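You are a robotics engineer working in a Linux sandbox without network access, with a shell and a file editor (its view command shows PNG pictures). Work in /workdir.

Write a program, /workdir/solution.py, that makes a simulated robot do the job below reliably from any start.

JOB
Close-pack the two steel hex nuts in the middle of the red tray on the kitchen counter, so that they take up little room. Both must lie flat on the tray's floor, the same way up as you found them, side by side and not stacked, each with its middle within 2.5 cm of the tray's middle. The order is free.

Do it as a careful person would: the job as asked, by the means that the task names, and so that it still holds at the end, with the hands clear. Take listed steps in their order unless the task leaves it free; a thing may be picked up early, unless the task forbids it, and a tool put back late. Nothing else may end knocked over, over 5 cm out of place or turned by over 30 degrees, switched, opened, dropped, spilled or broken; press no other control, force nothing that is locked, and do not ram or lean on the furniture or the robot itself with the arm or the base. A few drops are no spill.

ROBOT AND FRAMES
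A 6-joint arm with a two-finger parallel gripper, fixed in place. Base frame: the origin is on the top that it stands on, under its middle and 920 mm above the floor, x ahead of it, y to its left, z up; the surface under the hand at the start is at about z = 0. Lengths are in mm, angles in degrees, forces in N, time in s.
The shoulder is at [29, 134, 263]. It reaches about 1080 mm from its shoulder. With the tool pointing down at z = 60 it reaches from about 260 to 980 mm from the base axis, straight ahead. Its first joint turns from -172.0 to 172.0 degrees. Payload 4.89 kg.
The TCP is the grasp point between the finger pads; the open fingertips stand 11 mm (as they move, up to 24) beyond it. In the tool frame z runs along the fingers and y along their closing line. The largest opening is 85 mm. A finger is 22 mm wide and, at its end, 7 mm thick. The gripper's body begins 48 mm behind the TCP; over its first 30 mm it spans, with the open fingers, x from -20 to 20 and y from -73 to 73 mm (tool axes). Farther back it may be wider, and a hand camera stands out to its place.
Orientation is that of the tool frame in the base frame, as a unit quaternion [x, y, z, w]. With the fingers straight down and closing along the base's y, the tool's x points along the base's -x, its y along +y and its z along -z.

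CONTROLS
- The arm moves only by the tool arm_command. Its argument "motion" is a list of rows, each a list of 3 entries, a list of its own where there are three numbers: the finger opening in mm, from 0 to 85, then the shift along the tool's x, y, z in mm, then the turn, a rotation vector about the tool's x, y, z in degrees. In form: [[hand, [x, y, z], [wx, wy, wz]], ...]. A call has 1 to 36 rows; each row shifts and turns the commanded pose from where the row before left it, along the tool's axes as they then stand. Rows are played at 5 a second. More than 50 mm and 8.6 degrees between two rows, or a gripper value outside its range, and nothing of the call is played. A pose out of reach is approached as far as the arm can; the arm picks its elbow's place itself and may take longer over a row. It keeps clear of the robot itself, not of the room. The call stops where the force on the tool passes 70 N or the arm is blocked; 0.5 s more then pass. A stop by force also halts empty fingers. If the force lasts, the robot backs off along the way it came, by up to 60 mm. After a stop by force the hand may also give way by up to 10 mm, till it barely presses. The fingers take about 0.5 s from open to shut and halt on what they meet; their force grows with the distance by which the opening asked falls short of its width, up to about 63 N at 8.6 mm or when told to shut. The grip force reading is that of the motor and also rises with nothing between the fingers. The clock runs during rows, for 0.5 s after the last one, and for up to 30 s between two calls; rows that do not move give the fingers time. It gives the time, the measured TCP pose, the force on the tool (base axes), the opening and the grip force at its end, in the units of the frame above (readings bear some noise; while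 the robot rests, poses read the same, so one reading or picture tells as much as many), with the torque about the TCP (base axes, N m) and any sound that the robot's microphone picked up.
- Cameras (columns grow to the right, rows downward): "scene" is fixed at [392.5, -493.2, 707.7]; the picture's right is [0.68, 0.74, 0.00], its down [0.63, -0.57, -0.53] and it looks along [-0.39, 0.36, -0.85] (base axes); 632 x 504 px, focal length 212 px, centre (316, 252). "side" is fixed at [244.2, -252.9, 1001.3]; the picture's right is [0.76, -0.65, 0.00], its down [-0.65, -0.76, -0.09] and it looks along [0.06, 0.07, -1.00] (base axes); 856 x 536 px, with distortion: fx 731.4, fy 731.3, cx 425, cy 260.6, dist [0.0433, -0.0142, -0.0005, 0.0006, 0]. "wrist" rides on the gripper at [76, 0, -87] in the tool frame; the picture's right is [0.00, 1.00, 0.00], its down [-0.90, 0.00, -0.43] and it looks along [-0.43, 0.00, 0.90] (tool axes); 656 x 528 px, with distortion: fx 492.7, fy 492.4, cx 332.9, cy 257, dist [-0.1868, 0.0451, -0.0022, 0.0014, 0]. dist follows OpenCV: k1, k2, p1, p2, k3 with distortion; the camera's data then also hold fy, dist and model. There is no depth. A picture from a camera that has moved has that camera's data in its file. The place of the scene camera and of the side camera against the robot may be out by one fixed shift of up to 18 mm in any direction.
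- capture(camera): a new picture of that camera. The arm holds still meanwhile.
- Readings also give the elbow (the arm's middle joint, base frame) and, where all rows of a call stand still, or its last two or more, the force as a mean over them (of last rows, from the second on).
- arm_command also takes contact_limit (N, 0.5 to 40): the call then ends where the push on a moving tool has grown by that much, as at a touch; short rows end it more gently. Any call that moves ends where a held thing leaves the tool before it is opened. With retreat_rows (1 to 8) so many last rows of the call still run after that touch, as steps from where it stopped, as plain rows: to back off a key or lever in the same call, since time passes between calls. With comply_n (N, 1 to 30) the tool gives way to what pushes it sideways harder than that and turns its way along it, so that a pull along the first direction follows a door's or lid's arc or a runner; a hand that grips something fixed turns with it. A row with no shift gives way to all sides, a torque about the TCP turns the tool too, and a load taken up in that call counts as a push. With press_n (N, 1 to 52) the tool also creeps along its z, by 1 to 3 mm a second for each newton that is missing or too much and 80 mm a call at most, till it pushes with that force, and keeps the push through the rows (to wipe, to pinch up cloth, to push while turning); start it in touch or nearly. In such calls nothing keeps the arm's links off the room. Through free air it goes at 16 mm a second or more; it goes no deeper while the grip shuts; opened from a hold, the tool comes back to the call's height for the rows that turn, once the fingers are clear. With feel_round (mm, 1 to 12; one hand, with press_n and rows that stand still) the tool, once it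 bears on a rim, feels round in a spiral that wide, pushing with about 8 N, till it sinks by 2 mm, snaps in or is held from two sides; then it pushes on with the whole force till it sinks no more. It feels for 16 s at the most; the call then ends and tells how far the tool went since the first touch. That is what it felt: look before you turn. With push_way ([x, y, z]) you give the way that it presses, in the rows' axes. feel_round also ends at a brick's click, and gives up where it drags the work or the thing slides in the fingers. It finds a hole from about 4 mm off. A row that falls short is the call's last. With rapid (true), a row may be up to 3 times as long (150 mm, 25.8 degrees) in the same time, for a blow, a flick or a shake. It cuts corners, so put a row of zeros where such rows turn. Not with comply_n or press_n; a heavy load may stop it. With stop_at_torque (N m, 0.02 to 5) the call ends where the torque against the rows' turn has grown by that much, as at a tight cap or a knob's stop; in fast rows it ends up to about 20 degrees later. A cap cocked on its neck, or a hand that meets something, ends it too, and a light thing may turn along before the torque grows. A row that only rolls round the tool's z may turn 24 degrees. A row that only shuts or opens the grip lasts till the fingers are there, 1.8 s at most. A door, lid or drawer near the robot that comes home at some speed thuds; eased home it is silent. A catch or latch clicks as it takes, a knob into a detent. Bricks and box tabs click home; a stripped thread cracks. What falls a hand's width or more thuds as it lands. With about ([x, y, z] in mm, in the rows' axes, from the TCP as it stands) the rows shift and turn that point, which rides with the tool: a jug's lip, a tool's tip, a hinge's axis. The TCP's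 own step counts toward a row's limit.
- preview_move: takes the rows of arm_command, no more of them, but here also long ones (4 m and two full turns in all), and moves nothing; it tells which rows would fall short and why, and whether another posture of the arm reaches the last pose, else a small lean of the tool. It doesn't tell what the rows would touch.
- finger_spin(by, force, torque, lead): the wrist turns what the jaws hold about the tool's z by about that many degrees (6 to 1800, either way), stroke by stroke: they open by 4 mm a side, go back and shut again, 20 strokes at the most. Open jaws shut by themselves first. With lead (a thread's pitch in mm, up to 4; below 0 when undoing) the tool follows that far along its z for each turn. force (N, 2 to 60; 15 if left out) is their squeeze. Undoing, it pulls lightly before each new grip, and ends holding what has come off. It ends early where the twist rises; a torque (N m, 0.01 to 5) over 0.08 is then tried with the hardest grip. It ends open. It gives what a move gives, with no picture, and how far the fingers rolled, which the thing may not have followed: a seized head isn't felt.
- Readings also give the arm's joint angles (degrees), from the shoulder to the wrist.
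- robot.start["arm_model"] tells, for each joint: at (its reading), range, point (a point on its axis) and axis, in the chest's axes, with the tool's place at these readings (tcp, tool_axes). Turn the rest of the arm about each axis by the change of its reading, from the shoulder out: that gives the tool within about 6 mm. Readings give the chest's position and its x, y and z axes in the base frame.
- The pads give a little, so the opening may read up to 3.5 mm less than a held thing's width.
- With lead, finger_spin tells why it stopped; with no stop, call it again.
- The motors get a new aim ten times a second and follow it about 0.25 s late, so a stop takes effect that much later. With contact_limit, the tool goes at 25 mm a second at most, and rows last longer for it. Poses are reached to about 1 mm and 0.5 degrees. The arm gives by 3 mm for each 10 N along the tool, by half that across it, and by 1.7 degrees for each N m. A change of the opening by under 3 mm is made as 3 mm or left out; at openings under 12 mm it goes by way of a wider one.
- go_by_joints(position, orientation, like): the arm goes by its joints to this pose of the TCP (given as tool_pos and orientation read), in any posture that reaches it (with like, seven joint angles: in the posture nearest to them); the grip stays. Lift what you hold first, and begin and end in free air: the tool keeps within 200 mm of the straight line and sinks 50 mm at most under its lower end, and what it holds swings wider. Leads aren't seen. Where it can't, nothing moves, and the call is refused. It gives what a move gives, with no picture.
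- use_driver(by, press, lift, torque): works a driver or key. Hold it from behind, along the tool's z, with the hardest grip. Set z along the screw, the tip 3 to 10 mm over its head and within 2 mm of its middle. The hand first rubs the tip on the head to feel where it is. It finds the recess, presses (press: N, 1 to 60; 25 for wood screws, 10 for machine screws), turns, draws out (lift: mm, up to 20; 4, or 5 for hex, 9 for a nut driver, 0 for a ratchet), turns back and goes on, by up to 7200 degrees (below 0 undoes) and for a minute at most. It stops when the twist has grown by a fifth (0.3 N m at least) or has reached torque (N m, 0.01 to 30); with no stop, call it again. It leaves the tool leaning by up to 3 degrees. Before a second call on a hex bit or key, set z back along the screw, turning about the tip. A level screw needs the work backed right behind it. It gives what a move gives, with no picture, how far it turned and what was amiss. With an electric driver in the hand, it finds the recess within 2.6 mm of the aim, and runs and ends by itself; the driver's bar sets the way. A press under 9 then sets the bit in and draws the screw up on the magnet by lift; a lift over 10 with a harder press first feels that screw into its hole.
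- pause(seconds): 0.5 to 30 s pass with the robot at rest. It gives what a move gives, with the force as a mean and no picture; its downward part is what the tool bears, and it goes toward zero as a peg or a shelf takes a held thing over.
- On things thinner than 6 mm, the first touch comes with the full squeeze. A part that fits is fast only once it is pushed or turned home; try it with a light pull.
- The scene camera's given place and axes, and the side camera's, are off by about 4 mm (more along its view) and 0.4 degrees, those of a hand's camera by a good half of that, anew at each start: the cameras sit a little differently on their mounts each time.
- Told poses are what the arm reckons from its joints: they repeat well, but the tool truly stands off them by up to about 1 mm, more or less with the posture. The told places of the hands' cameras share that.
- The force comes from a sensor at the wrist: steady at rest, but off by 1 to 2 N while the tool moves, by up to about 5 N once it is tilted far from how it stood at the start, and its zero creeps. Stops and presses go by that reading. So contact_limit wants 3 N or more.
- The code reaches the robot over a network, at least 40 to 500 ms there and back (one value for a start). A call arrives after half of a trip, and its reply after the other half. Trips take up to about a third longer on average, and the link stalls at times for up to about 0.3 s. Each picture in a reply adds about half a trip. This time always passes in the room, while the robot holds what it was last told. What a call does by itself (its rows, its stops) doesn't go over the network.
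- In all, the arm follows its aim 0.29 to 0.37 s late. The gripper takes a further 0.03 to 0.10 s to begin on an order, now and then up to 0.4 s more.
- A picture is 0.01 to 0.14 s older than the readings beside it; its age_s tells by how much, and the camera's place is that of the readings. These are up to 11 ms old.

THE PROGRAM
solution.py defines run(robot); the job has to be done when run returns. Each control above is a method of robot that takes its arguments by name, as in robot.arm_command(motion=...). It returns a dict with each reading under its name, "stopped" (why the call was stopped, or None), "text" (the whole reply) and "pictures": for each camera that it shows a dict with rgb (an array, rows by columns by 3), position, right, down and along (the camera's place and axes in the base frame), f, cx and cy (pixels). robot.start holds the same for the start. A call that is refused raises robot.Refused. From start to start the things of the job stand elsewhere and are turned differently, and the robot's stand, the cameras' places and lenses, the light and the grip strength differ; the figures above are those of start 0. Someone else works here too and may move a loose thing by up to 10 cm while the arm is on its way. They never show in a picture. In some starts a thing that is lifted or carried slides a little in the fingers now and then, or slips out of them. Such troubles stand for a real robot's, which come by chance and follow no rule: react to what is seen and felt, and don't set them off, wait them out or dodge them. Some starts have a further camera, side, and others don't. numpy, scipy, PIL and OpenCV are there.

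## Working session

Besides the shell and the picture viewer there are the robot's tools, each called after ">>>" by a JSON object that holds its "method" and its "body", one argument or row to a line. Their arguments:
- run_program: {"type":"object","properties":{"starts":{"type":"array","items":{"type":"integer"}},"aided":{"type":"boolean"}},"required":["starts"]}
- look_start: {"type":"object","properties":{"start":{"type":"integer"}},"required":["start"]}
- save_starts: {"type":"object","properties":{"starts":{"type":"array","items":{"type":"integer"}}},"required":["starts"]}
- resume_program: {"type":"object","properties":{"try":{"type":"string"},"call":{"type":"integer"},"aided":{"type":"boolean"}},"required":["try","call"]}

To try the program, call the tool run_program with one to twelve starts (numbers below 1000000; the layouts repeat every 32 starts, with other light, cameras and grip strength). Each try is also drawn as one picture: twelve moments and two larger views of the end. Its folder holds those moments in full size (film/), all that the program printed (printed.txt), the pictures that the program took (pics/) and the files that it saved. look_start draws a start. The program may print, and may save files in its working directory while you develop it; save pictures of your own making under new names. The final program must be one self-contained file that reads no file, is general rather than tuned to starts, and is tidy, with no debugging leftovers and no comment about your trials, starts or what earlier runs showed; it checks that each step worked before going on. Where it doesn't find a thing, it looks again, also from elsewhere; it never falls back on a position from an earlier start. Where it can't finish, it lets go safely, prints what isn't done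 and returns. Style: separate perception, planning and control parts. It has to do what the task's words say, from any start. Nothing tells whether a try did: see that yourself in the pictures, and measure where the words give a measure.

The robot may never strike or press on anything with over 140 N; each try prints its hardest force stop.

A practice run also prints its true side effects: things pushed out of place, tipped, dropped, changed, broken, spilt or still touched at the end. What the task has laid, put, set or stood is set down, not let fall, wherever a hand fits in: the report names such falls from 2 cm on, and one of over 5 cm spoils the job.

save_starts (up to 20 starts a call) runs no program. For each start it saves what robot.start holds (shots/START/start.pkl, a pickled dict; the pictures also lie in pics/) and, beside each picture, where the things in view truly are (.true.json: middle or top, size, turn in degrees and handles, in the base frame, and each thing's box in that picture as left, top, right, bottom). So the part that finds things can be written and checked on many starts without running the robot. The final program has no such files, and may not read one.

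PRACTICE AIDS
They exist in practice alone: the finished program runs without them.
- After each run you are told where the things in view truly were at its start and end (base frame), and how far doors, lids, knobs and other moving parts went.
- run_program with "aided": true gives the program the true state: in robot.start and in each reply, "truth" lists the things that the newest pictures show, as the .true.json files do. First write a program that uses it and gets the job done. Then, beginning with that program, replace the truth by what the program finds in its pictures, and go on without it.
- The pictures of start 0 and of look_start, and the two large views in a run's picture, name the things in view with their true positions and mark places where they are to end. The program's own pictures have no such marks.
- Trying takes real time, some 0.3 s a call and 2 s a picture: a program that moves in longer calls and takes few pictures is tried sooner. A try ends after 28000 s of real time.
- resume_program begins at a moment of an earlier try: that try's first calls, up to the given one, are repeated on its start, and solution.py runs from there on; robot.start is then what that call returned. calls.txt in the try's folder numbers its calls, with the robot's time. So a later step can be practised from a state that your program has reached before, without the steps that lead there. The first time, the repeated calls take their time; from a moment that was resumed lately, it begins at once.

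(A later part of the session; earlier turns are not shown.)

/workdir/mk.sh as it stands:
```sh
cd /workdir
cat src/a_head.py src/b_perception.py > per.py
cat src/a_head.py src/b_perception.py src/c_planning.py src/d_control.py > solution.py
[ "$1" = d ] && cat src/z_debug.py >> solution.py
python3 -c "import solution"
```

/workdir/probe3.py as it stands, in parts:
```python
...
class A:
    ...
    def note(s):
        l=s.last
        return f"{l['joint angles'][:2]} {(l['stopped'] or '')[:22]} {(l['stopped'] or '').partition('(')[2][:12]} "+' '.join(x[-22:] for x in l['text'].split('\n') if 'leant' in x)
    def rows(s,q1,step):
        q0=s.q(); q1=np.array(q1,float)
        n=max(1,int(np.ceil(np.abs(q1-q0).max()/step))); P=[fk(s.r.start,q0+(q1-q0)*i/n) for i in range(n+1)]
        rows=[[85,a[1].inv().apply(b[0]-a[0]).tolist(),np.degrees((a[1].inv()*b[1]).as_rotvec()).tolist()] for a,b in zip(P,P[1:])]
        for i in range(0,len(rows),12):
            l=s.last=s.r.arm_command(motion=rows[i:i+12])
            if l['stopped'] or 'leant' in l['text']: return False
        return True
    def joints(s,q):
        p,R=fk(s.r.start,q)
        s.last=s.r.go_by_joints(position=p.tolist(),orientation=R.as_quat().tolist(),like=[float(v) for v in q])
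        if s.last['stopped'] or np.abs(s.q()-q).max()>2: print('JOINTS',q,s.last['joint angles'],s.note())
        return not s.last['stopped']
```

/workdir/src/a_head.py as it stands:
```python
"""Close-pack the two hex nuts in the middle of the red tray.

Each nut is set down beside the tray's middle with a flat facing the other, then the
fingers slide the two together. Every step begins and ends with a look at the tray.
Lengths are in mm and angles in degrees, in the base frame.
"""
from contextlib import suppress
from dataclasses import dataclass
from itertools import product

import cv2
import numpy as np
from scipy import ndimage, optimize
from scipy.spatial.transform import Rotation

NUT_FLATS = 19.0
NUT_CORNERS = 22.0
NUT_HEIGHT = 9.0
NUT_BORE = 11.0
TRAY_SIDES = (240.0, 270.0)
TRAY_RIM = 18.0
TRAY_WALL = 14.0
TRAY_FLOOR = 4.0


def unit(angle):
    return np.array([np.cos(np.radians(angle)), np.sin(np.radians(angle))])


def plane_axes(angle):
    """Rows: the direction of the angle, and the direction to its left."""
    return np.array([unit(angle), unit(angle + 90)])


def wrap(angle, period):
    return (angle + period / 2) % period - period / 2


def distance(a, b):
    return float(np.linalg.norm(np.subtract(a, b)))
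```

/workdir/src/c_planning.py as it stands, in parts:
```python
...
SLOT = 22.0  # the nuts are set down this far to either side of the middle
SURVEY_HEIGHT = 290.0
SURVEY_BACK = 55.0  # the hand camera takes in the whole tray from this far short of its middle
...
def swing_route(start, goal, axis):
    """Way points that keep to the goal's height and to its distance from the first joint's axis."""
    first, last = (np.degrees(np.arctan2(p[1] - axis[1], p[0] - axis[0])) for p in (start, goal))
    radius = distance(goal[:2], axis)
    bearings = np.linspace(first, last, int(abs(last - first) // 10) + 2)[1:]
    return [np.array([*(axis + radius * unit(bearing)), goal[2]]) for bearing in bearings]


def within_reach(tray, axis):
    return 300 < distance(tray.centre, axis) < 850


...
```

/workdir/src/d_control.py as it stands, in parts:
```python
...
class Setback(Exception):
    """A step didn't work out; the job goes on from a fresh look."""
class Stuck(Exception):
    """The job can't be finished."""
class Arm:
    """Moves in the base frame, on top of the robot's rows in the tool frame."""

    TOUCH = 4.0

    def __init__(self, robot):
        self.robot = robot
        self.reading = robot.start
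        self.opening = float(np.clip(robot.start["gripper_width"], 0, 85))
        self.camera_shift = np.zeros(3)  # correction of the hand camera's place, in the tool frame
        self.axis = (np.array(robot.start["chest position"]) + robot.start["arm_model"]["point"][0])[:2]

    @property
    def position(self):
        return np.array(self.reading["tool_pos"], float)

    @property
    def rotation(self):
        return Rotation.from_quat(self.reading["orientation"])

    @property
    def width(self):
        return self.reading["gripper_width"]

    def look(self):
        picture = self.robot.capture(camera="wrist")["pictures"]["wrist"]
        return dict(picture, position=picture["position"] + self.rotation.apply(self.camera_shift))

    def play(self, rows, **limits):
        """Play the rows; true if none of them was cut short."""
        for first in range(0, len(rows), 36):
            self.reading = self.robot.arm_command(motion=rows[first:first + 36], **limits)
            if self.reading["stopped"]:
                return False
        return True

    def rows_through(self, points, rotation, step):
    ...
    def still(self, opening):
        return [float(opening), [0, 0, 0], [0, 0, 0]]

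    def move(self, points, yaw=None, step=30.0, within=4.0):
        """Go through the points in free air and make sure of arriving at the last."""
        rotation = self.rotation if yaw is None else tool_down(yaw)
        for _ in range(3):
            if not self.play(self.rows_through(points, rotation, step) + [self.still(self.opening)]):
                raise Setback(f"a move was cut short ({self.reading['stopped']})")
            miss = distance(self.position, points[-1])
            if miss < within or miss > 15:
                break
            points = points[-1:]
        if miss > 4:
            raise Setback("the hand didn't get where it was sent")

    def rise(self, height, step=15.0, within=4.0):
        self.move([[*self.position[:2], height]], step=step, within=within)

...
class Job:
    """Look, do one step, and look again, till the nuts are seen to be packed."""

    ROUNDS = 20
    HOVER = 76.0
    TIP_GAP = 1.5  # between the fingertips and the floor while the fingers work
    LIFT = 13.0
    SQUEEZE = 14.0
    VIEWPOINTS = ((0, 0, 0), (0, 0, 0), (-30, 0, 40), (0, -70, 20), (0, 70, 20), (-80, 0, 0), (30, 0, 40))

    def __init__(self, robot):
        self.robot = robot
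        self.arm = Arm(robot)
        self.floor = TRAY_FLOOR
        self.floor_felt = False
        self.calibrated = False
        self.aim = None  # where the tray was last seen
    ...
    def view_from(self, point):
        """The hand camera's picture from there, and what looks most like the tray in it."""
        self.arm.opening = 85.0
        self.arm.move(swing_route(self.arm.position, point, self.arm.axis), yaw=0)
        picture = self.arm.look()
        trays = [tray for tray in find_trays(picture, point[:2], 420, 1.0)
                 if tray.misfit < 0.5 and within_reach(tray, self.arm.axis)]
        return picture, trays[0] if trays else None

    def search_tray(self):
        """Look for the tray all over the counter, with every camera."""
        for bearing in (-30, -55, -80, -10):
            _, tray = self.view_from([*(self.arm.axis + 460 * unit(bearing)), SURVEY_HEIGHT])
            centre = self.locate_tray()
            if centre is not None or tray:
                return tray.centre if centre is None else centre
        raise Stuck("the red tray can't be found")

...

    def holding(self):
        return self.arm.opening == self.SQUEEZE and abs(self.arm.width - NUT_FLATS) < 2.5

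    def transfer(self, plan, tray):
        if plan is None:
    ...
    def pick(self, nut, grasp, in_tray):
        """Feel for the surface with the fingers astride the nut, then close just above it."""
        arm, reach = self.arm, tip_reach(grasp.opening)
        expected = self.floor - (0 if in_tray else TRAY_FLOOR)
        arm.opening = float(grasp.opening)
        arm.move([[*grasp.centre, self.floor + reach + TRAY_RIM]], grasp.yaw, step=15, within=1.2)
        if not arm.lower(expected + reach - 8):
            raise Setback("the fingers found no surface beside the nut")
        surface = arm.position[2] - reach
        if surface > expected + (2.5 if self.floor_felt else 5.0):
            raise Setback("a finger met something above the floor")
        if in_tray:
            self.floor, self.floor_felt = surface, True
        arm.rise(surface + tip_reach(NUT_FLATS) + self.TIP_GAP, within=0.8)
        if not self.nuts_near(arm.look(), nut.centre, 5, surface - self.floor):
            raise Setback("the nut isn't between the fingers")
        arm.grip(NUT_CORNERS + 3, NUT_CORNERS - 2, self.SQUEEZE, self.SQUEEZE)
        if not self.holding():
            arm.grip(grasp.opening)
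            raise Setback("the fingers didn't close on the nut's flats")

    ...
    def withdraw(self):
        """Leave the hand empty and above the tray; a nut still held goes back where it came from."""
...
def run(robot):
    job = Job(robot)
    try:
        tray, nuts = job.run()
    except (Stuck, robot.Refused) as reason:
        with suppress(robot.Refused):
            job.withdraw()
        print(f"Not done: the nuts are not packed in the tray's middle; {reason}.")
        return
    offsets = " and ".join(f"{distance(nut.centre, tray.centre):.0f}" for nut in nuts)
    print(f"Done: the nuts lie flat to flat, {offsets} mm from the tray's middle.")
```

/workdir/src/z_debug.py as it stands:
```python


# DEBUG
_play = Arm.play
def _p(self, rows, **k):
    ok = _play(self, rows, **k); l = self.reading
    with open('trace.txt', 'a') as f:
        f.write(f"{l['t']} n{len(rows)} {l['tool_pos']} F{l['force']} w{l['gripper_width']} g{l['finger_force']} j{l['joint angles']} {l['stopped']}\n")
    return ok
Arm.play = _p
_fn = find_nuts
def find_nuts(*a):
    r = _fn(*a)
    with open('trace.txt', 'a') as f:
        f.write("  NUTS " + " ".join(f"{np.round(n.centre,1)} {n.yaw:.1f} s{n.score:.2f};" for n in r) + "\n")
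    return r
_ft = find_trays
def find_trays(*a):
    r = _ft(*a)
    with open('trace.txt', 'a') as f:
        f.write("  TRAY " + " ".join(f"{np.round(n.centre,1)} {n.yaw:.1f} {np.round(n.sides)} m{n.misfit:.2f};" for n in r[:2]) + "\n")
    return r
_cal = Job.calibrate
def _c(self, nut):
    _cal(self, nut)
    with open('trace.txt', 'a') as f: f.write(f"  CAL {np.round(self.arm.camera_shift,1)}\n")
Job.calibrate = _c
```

```bash
cd /workdir; cp probe3.py solution.py; cat >> solution.py <<'EOF'
def run(robot):
    a=A(robot)
    for q in ([10,-41.3,0,129.4,56.2,90,0],[11,-41,0,100,15,90,0],[14,-36,0,75,-10,90,0],[20,-22,0,45,-25,90,0],[22,-22,0,45,-60,90,0],[26,-10,0,22,-60,90,0]):
        if not a.rows(q,1.5): print(a.note()); return
    for j2,free in ((-14,24),(-10,26),(-6,28),(-3,29),(0,30),(3,34),(6,40)):
        q=np.array([free,j2,0,max(8,-j2+4),-60,90,0.])
        if not a.joints(q): break
        q1=q.copy(); q1[0]=0
        ok=a.rows(q1,0.12)
        print(j2,ok,a.note())
        if not a.rows(q,0.5): a.rows(q,0.5)
EOF
```

```text
(no output)
```

>>> {"method": "run_program", "body": {
  "starts": [0],
  "aided": true
}}

```text
start 0: the program ran to its end; ended at 192 s after 68 calls; force stops 0; side effects: pressed on white rack with the arm or base; picture: runs/017_start0/film.png
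truly, at the start (base frame, mm): axle nut middle [390.0, -310.0, 8.0], turned 15.0 degrees; glass tray top [430.0, -390.0, 4.0], turned 90.0 degrees; axle nut middle [390.0, -470.0, 8.0], turned 45.0 degrees; spice jar middle [138.0, 265.0, 365.0], turned 23.0 degrees; spice jar middle [64.0, 265.0, 365.0], turned -18.0 degrees; spice jar middle [213.0, 265.0, 365.0], turned 23.0 degrees; spice jar middle [-10.0, 265.0, 365.0], turned 15.0 degrees; spice jar middle [288.0, 265.0, 365.0], turned 25.0 degrees; spice jar middle [-92.0, 265.0, 365.0], turned -8.0 degrees; mug middle [233.0, 251.0, 146.0], turned -15.0 degrees; storage jar middle [162.0, 380.0, 407.0], turned -1.0 degrees; storage jar lid middle [78.0, 380.0, 440.0], turned -17.0 degrees; storage jar middle [239.0, 380.0, 417.0], turned -2.0 degrees; stacking tray middle [110.0, 308.0, 98.0], turned 0.0 degrees; storage jar middle [-28.0, 380.0, 377.0], turned -17.0 degrees; mug middle [124.0, 242.0, 50.0], turned -25.0 degrees
truly, at the end (base frame, mm): axle nut middle [390.0, -310.0, 8.0], turned 15.0 degrees; glass tray top [430.0, -390.0, 4.0], turned 90.0 degrees; axle nut middle [390.0, -470.0, 8.0], turned 45.0 degrees; plastic beaker middle [-440.0, 0.0, 775.0], turned 0.0 degrees; ceramic hen middle [-532.0, 242.0, 829.0], turned 0.0 degrees
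-14 False [12.0, -10.9] stopped in row 6: the  upper arm on  something, up to 82 N
-10 False [13.7, -10.0] stopped in row 11: the   something, up to 32 N
JOINTS [ 28.  -6.   0.  10. -60.  90.   0.] [30.3, -5.2, 0.0, 8.9, -60.0, 88.1, 1.1] [30.3, -5.2]   
-6 False [15.5, -6.2]    something, up to 30 N
-3 False [20.7, -2.7]    something, up to 45 N
0 False [25.9, 0.1]    something, up to 25 N
JOINTS [ 34.   3.   0.   8. -60.  90.   0.] [25.6, -0.6, 0.0, 5.4, -61.4, 91.0, -1.1] [25.6, -0.6] the arm was blocked (u upper arm on  something, up to 86 N
```

```bash
cd /workdir; python3 - <<'EOF'
s=open('src/a_head.py').read()
s=s.replace('''def distance(a, b):''','''def bearing(point, origin):
    return float(np.degrees(np.arctan2(point[1] - origin[1], point[0] - origin[0])))


def distance(a, b):''')
open('src/a_head.py','w').write(s)

s=open('src/c_planning.py').read()
old=s[s.index("    first, last = (np.degrees"):s.index("def within_reach")]
new='''    first, last = bearing(start, axis), bearing(goal, axis)
    radius = distance(goal[:2], axis)
    angles = np.linspace(first, last, int(abs(last - first) // 10) + 2)[1:]
    return [np.array([*(axis + radius * unit(angle)), goal[2]]) for angle in angles]


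'''
s=s.replace(old,new)
s=s.replace("    return 300 < distance(tray.centre, axis) < 850","    return FOLDED + SURVEY_BACK < distance(tray.centre, axis) < 850")
s=s.replace("SURVEY_HEIGHT = 290.0","FOLDED = 250.0  # with the hand this near the first joint's axis, the elbow sticks out behind\nSURVEY_HEIGHT = 290.0")
open('src/c_planning.py','w').write(s)

s=open('src/d_control.py').read()
s=s.replace('''        self.camera_shift = np.zeros(3)''','''        self.bumps = 0
        self.camera_shift = np.zeros(3)''')
old=s[s.index("        for _ in range(3):\n            if not self.play(self.rows_through(points"):s.index("            miss = distance(self.position, points[-1])")]
new='''        for _ in range(3):
            held = self.holding
            if not self.play(self.rows_through(points, rotation, step) + [self.still(self.opening)]):
                if held and not self.holding:
                    raise Setback("the nut slipped out of the fingers")
                self.bumps += 1
                raise (Setback if self.bumps < 2 else Stuck)(f"a move was cut short ({self.reading['stopped']})")
'''
s=s.replace(old,new)
s=s.replace('''    def look(self):''','''    @property
    def holding(self):
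        return self.opening == self.SQUEEZE and abs(self.width - NUT_FLATS) < 2.5

    def look(self):''')
s=s.replace("    TOUCH = 4.0\n","    TOUCH = 4.0  # N\n    SQUEEZE = 14.0  # the opening that is asked for to hold a nut\n")
s=s.replace("    SQUEEZE = 14.0\n    VIEWPOINTS","    VIEWPOINTS")
s=s.replace('''    def holding(self):
        return self.arm.opening == self.SQUEEZE and abs(self.arm.width - NUT_FLATS) < 2.5

''','')
s=s.replace("self.holding()","arm.holding").replace("NUT_CORNERS - 2, self.SQUEEZE, self.SQUEEZE","NUT_CORNERS - 2, arm.SQUEEZE, arm.SQUEEZE")
s=s.replace('''    def rise(self, height''','''    def rows_round(self, angle, count):
        """Rows that each turn the whole arm by the angle about its first joint."""
        spoke = self.position - [*self.axis, 0]
        shift = Rotation.from_euler("z", angle, degrees=True).apply(spoke) - spoke
        return [[self.opening, *self.rotation.inv().apply([shift, [0, 0, angle]]).tolist()]] * count

    def feel_way_round(self, heading):
        """Creep round with the arm folded, as no camera watches the elbow; back off at the first touch."""
        angle = heading - self.reading["joint angles"][0]
        step = np.copysign(0.15, angle)
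        for _ in range(int(angle / step / 4)):
            if not self.play(self.rows_round(step, 4)) or "leant" in self.reading["text"]:
                self.play(self.rows_round(-4 * step, 8))
                raise Stuck("the arm can't turn towards the tray without pressing on something beside it")

    def rise(self, height''')
s=s.replace('''        self.arm.opening = 85.0
        self.arm.move(swing_route''','''        self.arm.opening = 85.0
        if distance(self.arm.position[:2], self.arm.axis) < FOLDED:
            self.arm.feel_way_round(bearing(point, self.arm.axis))
        self.arm.move(swing_route''')
s=s.replace('''        for bearing in (-30, -55, -80, -10):
            _, tray = self.view_from([*(self.arm.axis + 460 * unit(bearing)), SURVEY_HEIGHT])''','''        for angle in (-30, -55, -80, -10):
            _, tray = self.view_from([*(self.arm.axis + 460 * unit(angle)), SURVEY_HEIGHT])''')
s=s.replace("        with suppress(robot.Refused):\n            job.withdraw()","        with suppress(Stuck, robot.Refused):\n            job.withdraw()")
open('src/d_control.py','w').write(s)
s=open('src/z_debug.py').read()
s=s.replace("{l['stopped']}\\n\")","{l['stopped']} {[x for x in l['text'].splitlines() if 'leant' in x or 'sound' in x or 'heard' in x] or ''}\\n\")")
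open('src/z_debug.py','w').write(s)
EOF
sh mk.sh d; grep -n "holding" solution.py
```

```text
397:    def holding(self):
430:            held = self.holding
432:                if held and not self.holding:
616:        if not arm.holding:
623:        if not arm.holding:
632:        if not arm.holding:
662:        if arm.holding:
```

>>> {"method": "run_program", "body": {
  "starts": [0,14,15,16,17,18,19,20,21,22]
}}

```text
start 0: the program ran to its end; ended at 30 s after 17 calls; force stops 0; side effects: none; picture: runs/018_start0/film.png
truly, at the start (base frame, mm): axle nut middle [390.0, -310.0, 8.0], turned 15.0 degrees; glass tray top [430.0, -390.0, 4.0], turned 90.0 degrees; axle nut middle [390.0, -470.0, 8.0], turned 45.0 degrees; spice jar middle [138.0, 265.0, 365.0], turned 23.0 degrees; spice jar middle [64.0, 265.0, 365.0], turned -18.0 degrees; spice jar middle [213.0, 265.0, 365.0], turned 23.0 degrees; spice jar middle [-10.0, 265.0, 365.0], turned 15.0 degrees; spice jar middle [288.0, 265.0, 365.0], turned 25.0 degrees; spice jar middle [-92.0, 265.0, 365.0], turned -8.0 degrees; mug middle [233.0, 251.0, 146.0], turned -15.0 degrees; storage jar middle [162.0, 380.0, 407.0], turned -1.0 degrees; storage jar lid middle [78.0, 380.0, 440.0], turned -17.0 degrees; storage jar middle [239.0, 380.0, 417.0], turned -2.0 degrees; stacking tray middle [110.0, 308.0, 98.0], turned 0.0 degrees; storage jar middle [-28.0, 380.0, 377.0], turned -17.0 degrees; mug middle [124.0, 242.0, 50.0], turned -25.0 degrees
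truly, at the end (base frame, mm): axle nut middle [390.0, -310.0, 8.0], turned 15.0 degrees; glass tray top [430.0, -390.0, 4.0], turned 90.0 degrees; axle nut middle [390.0, -470.0, 8.0], turned 45.0 degrees; spice jar middle [138.0, 265.0, 365.0], turned 23.0 degrees; spice jar middle [64.0, 265.0, 365.0], turned -18.0 degrees; spice jar middle [213.0, 265.0, 365.0], turned 23.0 degrees; spice jar middle [-10.0, 265.0, 365.0], turned 15.0 degrees; spice jar middle [288.0, 265.0, 365.0], turned 25.0 degrees; mug middle [233.0, 251.0, 146.0], turned -15.0 degrees; spice jar middle [-92.0, 265.0, 365.0], turned -8.0 degrees; storage jar middle [162.0, 380.0, 407.0], turned -1.0 degrees; storage jar middle [78.0, 380.0, 387.0], turned -17.0 degrees; storage jar lid middle [78.0, 380.0, 440.0], turned -17.0 degrees; storage jar middle [239.0, 380.0, 417.0], turned -2.0 degrees; stacking tray middle [110.0, 308.0, 98.0], turned 0.0 degrees; storage jar middle [-28.0, 380.0, 377.0], turned -17.0 degrees
Not done: the nuts are not packed in the tray's middle; the arm can't turn towards the tray without pressing on something beside it.

start 14: the program ran to its end; ended at 113 s after 64 calls; force stops 0; side effects: none; picture: runs/018_start14/film.png
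truly, at the start (base frame, mm): axle nut middle [390.0, -260.0, 8.0], turned 15.0 degrees; glass tray top [430.0, -340.0, 4.0], turned 90.0 degrees; axle nut middle [390.0, -420.0, 8.0], turned 45.0 degrees; cleaning cloth middle [452.0, -627.0, 1.0], its own corners [[364.0, -723.0, 3.0], [559.0, -695.0, 1.0], [538.0, -538.0, 1.0], [344.0, -565.0, 1.0]], 100% lying open; glass tray middle [430.0, -340.0, 9.0], turned 90.0 degrees; clear tub middle [650.0, -570.0, 63.0], turned 20.0 degrees
truly, at the end (base frame, mm): axle nut middle [430.0, -350.0, 8.0], turned 31.0 degrees; glass tray top [430.0, -340.0, 4.0], turned 90.0 degrees; axle nut middle [429.0, -330.0, 8.0], turned 31.0 degrees; glass tray middle [430.0, -340.0, 9.0], turned 90.0 degrees; juice jug middle [638.0, -390.0, 95.0], turned 60.0 degrees; cleaning cloth middle [452.0, -627.0, 1.0], its own corners [[364.0, -723.0, 3.0], [559.0, -695.0, 1.0], [538.0, -538.0, 1.0], [344.0, -565.0, 1.0]], 100% lying open; clear tub middle [650.0, -570.0, 63.0], turned 20.0 degrees
Looking again: the nut isn't between the fingers.
Done: the nuts lie flat to flat, 10 and 9 mm from the tray's middle.

start 15: the program ran to its end; ended at 76 s after 55 calls; force stops 0; side effects: none; picture: runs/018_start15/film.png
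truly, at the start (base frame, mm): axle nut middle [440.0, -260.0, 8.0], turned 15.0 degrees; glass tray top [480.0, -340.0, 4.0], turned 90.0 degrees; axle nut middle [440.0, -420.0, 8.0], turned 45.0 degrees; glass tray middle [480.0, -340.0, 9.0], turned 90.0 degrees; juice jug middle [688.0, -390.0, 95.0], turned 60.0 degrees; serving spoon middle [807.0, -358.0, 163.0], turned -113.0 degrees; clear tub middle [700.0, -570.0, 63.0], turned 20.0 degrees; cleaning cloth middle [502.0, -627.0, 1.0], its own corners [[414.0, -723.0, 3.0], [609.0, -695.0, 1.0], [588.0, -538.0, 1.0], [394.0, -565.0, 1.0]], 100% lying open; wooden paddle middle [851.0, -416.0, 141.0], turned 0.0 degrees; utensil crock middle [850.0, -380.0, 80.0], turned 0.0 degrees; plate middle [835.0, -173.0, 359.0], turned 0.0 degrees; serving spoon middle [894.0, -358.0, 179.0], turned 112.0 degrees; teaspoon middle [853.0, -499.0, 94.0], turned -120.0 degrees
truly, at the end (base frame, mm): axle nut middle [479.0, -351.0, 8.0], turned 30.0 degrees; glass tray top [480.0, -340.0, 4.0], turned 90.0 degrees; axle nut middle [479.0, -332.0, 8.0], turned 30.0 degrees; glass tray middle [480.0, -340.0, 9.0], turned 90.0 degrees; juice jug middle [688.0, -390.0, 95.0], turned 60.0 degrees; serving spoon middle [807.0, -358.0, 163.0], turned -113.0 degrees; cleaning cloth middle [502.0, -627.0, 1.0], its own corners [[414.0, -723.0, 3.0], [609.0, -695.0, 1.0], [588.0, -538.0, 1.0], [394.0, -565.0, 1.0]], 100% lying open; clear tub middle [700.0, -570.0, 63.0], turned 20.0 degrees
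Done: the nuts lie flat to flat, 8 and 11 mm from the tray's middle.

start 16: the program ran to its end; ended at 107 s after 58 calls; force stops 0; side effects: none; picture: runs/018_start16/film.png
truly, at the start (base frame, mm): axle nut middle [440.0, -260.0, 8.0], turned 15.0 degrees; glass tray top [480.0, -340.0, 4.0], turned 90.0 degrees; axle nut middle [440.0, -420.0, 8.0], turned 45.0 degrees; glass tray middle [480.0, -340.0, 9.0], turned 90.0 degrees; juice jug middle [688.0, -390.0, 95.0], turned 60.0 degrees; serving spoon middle [807.0, -358.0, 163.0], turned -113.0 degrees; plastic bowl middle [805.0, -100.0, 159.0], turned 0.0 degrees; plate middle [835.0, -173.0, 359.0], turned 0.0 degrees; plate middle [835.0, -142.0, 359.0], turned 0.0 degrees; plate middle [835.0, -111.0, 359.0], turned 0.0 degrees; clear tub middle [700.0, -570.0, 63.0], turned 20.0 degrees; wooden paddle middle [851.0, -416.0, 141.0], turned 0.0 degrees; plate middle [835.0, -80.0, 359.0], turned 0.0 degrees; cleaning cloth middle [502.0, -627.0, 1.0], its own corners [[414.0, -723.0, 3.0], [609.0, -695.0, 1.0], [588.0, -538.0, 1.0], [394.0, -565.0, 1.0]], 100% lying open; utensil crock middle [850.0, -380.0, 80.0], turned 0.0 degrees; serving spoon middle [894.0, -358.0, 179.0], turned 112.0 degrees
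truly, at the end (base frame, mm): axle nut middle [480.0, -349.0, 8.0], turned 31.0 degrees; glass tray top [480.0, -340.0, 4.0], turned 90.0 degrees; axle nut middle [480.0, -330.0, 8.0], turned 31.0 degrees; glass tray middle [480.0, -340.0, 9.0], turned 90.0 degrees; juice jug middle [688.0, -390.0, 95.0], turned 60.0 degrees; serving spoon middle [807.0, -358.0, 163.0], turned -113.0 degrees; cleaning cloth middle [502.0, -627.0, 1.0], its own corners [[414.0, -723.0, 3.0], [609.0, -695.0, 1.0], [588.0, -538.0, 1.0], [394.0, -565.0, 1.0]], 100% lying open; clear tub middle [700.0, -570.0, 63.0], turned 20.0 degrees; plate middle [835.0, -173.0, 359.0], turned 0.0 degrees
Done: the nuts lie flat to flat, 10 and 9 mm from the tray's middle.

start 17: the program ran to its end; ended at 107 s after 65 calls; force stops 0; side effects: none; picture: runs/018_start17/film.png
truly, at the start (base frame, mm): axle nut middle [440.0, -260.0, 8.0], turned 15.0 degrees; glass tray top [480.0, -340.0, 4.0], turned 90.0 degrees; axle nut middle [440.0, -420.0, 8.0], turned 45.0 degrees; cleaning cloth middle [502.0, -627.0, 1.0], its own corners [[414.0, -723.0, 3.0], [609.0, -695.0, 1.0], [588.0, -538.0, 1.0], [394.0, -565.0, 1.0]], 100% lying open
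truly, at the end (base frame, mm): axle nut middle [480.0, -349.0, 8.0], turned 30.0 degrees; glass tray top [480.0, -340.0, 4.0], turned 90.0 degrees; axle nut middle [481.0, -330.0, 8.0], turned 30.0 degrees; glass tray middle [480.0, -340.0, 9.0], turned 90.0 degrees; juice jug middle [688.0, -390.0, 95.0], turned 60.0 degrees; serving spoon middle [807.0, -358.0, 163.0], turned -113.0 degrees; cleaning cloth middle [502.0, -627.0, 1.0], its own corners [[414.0, -723.0, 3.0], [609.0, -695.0, 1.0], [588.0, -538.0, 1.0], [394.0, -565.0, 1.0]], 100% lying open; clear tub middle [700.0, -570.0, 63.0], turned 20.0 degrees; plate middle [835.0, -173.0, 359.0], turned 0.0 degrees
Looking again: the nut isn't between the fingers.
Done: the nuts lie flat to flat, 10 and 10 mm from the tray's middle.

start 18: the program ran to its end; ended at 103 s after 55 calls; force stops 0; side effects: none; picture: runs/018_start18/film.png
truly, at the start (base frame, mm): axle nut middle [440.0, -260.0, 8.0], turned 15.0 degrees; glass tray top [480.0, -340.0, 4.0], turned 90.0 degrees; axle nut middle [440.0, -420.0, 8.0], turned 45.0 degrees; glass tray middle [480.0, -340.0, 9.0], turned 90.0 degrees; cleaning cloth middle [502.0, -627.0, 1.0], its own corners [[414.0, -723.0, 3.0], [609.0, -695.0, 1.0], [588.0, -538.0, 1.0], [394.0, -565.0, 1.0]], 100% lying open
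truly, at the end (base frame, mm): axle nut middle [481.0, -350.0, 8.0], turned 30.0 degrees; glass tray top [480.0, -340.0, 4.0], turned 90.0 degrees; axle nut middle [480.0, -331.0, 8.0], turned 30.0 degrees; glass tray middle [480.0, -340.0, 9.0], turned 90.0 degrees; juice jug middle [688.0, -390.0, 95.0], turned 60.0 degrees; serving spoon middle [807.0, -358.0, 163.0], turned -113.0 degrees; cleaning cloth middle [502.0, -627.0, 1.0], its own corners [[414.0, -723.0, 3.0], [609.0, -695.0, 1.0], [588.0, -538.0, 1.0], [394.0, -565.0, 1.0]], 100% lying open; clear tub middle [700.0, -570.0, 63.0], turned 20.0 degrees; plate middle [835.0, -173.0, 359.0], turned 0.0 degrees
Done: the nuts lie flat to flat, 8 and 11 mm from the tray's middle.

start 19: the program ran to its end; ended at 87 s after 55 calls; force stops 0; side effects: none; picture: runs/018_start19/film.png
truly, at the start (base frame, mm): axle nut middle [440.0, -260.0, 8.0], turned 15.0 degrees; glass tray top [480.0, -340.0, 4.0], turned 90.0 degrees; axle nut middle [440.0, -420.0, 8.0], turned 45.0 degrees; glass tray middle [480.0, -340.0, 9.0], turned 90.0 degrees; cleaning cloth middle [502.0, -627.0, 1.0], its own corners [[414.0, -723.0, 3.0], [609.0, -695.0, 1.0], [588.0, -538.0, 1.0], [394.0, -565.0, 1.0]], 100% lying open; juice jug middle [688.0, -390.0, 95.0], turned 60.0 degrees
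truly, at the end (base frame, mm): axle nut middle [478.0, -349.0, 8.0], turned 30.0 degrees; glass tray top [480.0, -340.0, 4.0], turned 90.0 degrees; axle nut middle [478.0, -330.0, 8.0], turned 30.0 degrees; glass tray middle [480.0, -340.0, 9.0], turned 90.0 degrees; juice jug middle [688.0, -390.0, 95.0], turned 60.0 degrees; serving spoon middle [807.0, -358.0, 163.0], turned -113.0 degrees; cleaning cloth middle [502.0, -627.0, 1.0], its own corners [[414.0, -723.0, 3.0], [609.0, -695.0, 1.0], [588.0, -538.0, 1.0], [394.0, -565.0, 1.0]], 100% lying open; clear tub middle [700.0, -570.0, 63.0], turned 20.0 degrees; plate middle [835.0, -173.0, 359.0], turned 0.0 degrees
Done: the nuts lie flat to flat, 10 and 10 mm from the tray's middle.

start 20: the program ran to its end; ended at 99 s after 64 calls; force stops 0; side effects: none; picture: runs/018_start20/film.png
truly, at the start (base frame, mm): axle nut middle [440.0, -260.0, 8.0], turned 15.0 degrees; glass tray top [480.0, -340.0, 4.0], turned 90.0 degrees; axle nut middle [440.0, -420.0, 8.0], turned 45.0 degrees; glass tray middle [480.0, -340.0, 9.0], turned 90.0 degrees
truly, at the end (base frame, mm): axle nut middle [480.0, -350.0, 8.0], turned 29.0 degrees; glass tray top [480.0, -340.0, 4.0], turned 90.0 degrees; axle nut middle [480.0, -331.0, 8.0], turned 29.0 degrees; glass tray middle [480.0, -340.0, 9.0], turned 90.0 degrees; juice jug middle [688.0, -390.0, 95.0], turned 60.0 degrees; serving spoon middle [807.0, -358.0, 163.0], turned -113.0 degrees; cleaning cloth middle [502.0, -627.0, 1.0], its own corners [[414.0, -723.0, 3.0], [609.0, -695.0, 1.0], [588.0, -538.0, 1.0], [394.0, -565.0, 1.0]], 100% lying open; clear tub middle [700.0, -570.0, 63.0], turned 20.0 degrees
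Looking again: the nut isn't between the fingers.
Done: the nuts lie flat to flat, 9 and 10 mm from the tray's middle.

start 21: the program ran to its end; ended at 80 s after 55 calls; force stops 0; side effects: none; picture: runs/018_start21/film.png
truly, at the start (base frame, mm): axle nut middle [440.0, -260.0, 8.0], turned 15.0 degrees; glass tray top [480.0, -340.0, 4.0], turned 90.0 degrees; axle nut middle [440.0, -420.0, 8.0], turned 45.0 degrees; cleaning cloth middle [502.0, -627.0, 1.0], its own corners [[414.0, -723.0, 3.0], [609.0, -695.0, 1.0], [588.0, -538.0, 1.0], [394.0, -565.0, 1.0]], 100% lying open; glass tray middle [480.0, -340.0, 9.0], turned 90.0 degrees; clear tub middle [700.0, -570.0, 63.0], turned 20.0 degrees; juice jug middle [688.0, -390.0, 95.0], turned 60.0 degrees
truly, at the end (base frame, mm): axle nut middle [479.0, -349.0, 8.0], turned 30.0 degrees; glass tray top [480.0, -340.0, 4.0], turned 90.0 degrees; axle nut middle [480.0, -330.0, 8.0], turned 30.0 degrees; glass tray middle [480.0, -340.0, 9.0], turned 90.0 degrees; juice jug middle [688.0, -390.0, 95.0], turned 60.0 degrees; serving spoon middle [807.0, -358.0, 163.0], turned -113.0 degrees; cleaning cloth middle [502.0, -627.0, 1.0], its own corners [[414.0, -723.0, 3.0], [609.0, -695.0, 1.0], [588.0, -538.0, 1.0], [394.0, -565.0, 1.0]], 100% lying open; clear tub middle [700.0, -570.0, 63.0], turned 20.0 degrees
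Done: the nuts lie flat to flat, 9 and 10 mm from the tray's middle.

start 22: the program ran to its end; ended at 84 s after 56 calls; force stops 0; side effects: none; picture: runs/018_start22/film.png
truly, at the start (base frame, mm): axle nut middle [440.0, -260.0, 8.0], turned 15.0 degrees; glass tray top [480.0, -340.0, 4.0], turned 90.0 degrees; axle nut middle [440.0, -420.0, 8.0], turned 45.0 degrees; plastic bowl middle [805.0, -100.0, 159.0], turned 0.0 degrees; plate middle [835.0, -49.0, 359.0], turned 0.0 degrees; plate middle [835.0, -80.0, 359.0], turned 0.0 degrees; plate middle [835.0, -18.0, 359.0], turned 0.0 degrees; plate middle [835.0, -111.0, 359.0], turned 0.0 degrees; plastic bowl middle [805.0, 70.0, 164.0], turned 0.0 degrees; plate middle [835.0, 13.0, 359.0], turned 0.0 degrees; plate middle [835.0, -142.0, 359.0], turned 0.0 degrees; plate middle [835.0, 44.0, 359.0], turned 0.0 degrees; plate middle [835.0, -173.0, 359.0], turned 0.0 degrees; plate middle [835.0, 75.0, 359.0], turned 0.0 degrees; plate middle [835.0, 106.0, 359.0], turned 0.0 degrees; plastic bowl middle [805.0, 215.0, 154.0], turned 0.0 degrees
truly, at the end (base frame, mm): axle nut middle [479.0, -349.0, 8.0], turned 30.0 degrees; glass tray top [480.0, -340.0, 4.0], turned 90.0 degrees; axle nut middle [479.0, -330.0, 8.0], turned 30.0 degrees; glass tray middle [480.0, -340.0, 9.0], turned 90.0 degrees; juice jug middle [688.0, -390.0, 95.0], turned 60.0 degrees; serving spoon middle [807.0, -358.0, 163.0], turned -113.0 degrees; cleaning cloth middle [502.0, -627.0, 1.0], its own corners [[414.0, -723.0, 3.0], [609.0, -695.0, 1.0], [588.0, -538.0, 1.0], [394.0, -565.0, 1.0]], 100% lying open; clear tub middle [700.0, -570.0, 63.0], turned 20.0 degrees; plate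 middle [835.0, -173.0, 359.0], turned 0.0 degrees
Done: the nuts lie flat to flat, 10 and 9 mm from the tray's middle.
```

```bash
cd /workdir; tail -3 runs/018_start0/trace.txt | cut -c1-230; for s in 14 17 20; do echo "== $s"; grep -B4 -A4 "NUTS $" runs/018_start$s/trace.txt | grep NUTS | cut -c1-100; done; for s in 14 15 16 17 18 19 20 21 22; do grep -E " w(1[0-9]|2[0-3])\." runs/018_start$s/trace.txt | sed -E 's/.*, ([0-9.]+)\] F.* w([0-9.]+) g([0-9.]+) j[^]]*\] (.).*/\1:\4/' | grep ":s" | tr '\n' ' '; done; echo; cat runs/018_*/trace.txt | grep -o "stopped.*" | sed 's/row [0-9]*//' | sort | uniq -c | cut -c1-200
```

```text
25.4 n4 [136.4, 46.4, 353.6] F[-0.1, 0.4, 0.2] w85.2 g0.0 j[4.5, -40.9, 0.0, 129.2, 56.2, 112.8, -0.6] None 
27.1 n4 [137.0, 45.7, 353.7] F[-0.4, 0.2, 0.2] w85.2 g0.0 j[4.1, -40.9, 0.0, 129.2, 56.3, 112.8, -0.6] None ['the upper arm leant on something, up to 11 N']
29.6 n8 [132.7, 52.4, 354.7] F[0.2, -0.3, 0.2] w85.2 g0.1 j[8.9, -40.8, 0.0, 129.0, 56.1, 112.7, -0.3] None ['the upper arm leant on something, up to 11 N']
== 14
  NUTS [ 427.8 -318.1] -29.2 s0.43;
  NUTS 
  NUTS [ 389.8 -420. ] -14.5 s0.48;
  NUTS 
  NUTS [ 384.9 -369.6] -11.2 s0.44; [ 428.3 -317.9] -29.3 s0.35;
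== 17
  NUTS [ 441.  -259.8] 14.8 s0.50;
  NUTS 
  NUTS [ 440.3 -420.1] -14.9 s0.46; [ 398.5 -308.7] 12.1 s0.44;
  NUTS [ 477.8 -360.8] -29.3 s0.43;
  NUTS 
== 20
  NUTS [ 440.2 -419.7] -15.2 s0.50;
  NUTS 
  NUTS [ 414.7 -361.4] -16.2 s0.46; [ 440.6 -260.2] 14.6 s0.46;
  NUTS [ 477.3 -362.2] -29.8 s0.41;
  NUTS 
29.5:s 31.5:s 30.5:s 30.3:s 29.6:s 29.1:s 31.2:s 29.9:s 29.6:s 29.6:s 29.8:s 29.9:s 31.0:s 31.7:s 29.7:s 29.8:s 29.7:s 29.4:s 
     39 stopped in : the force on the tool changed by as much as was asked; the commanded pose now lies on the row's line, as far along as the tool got 
```

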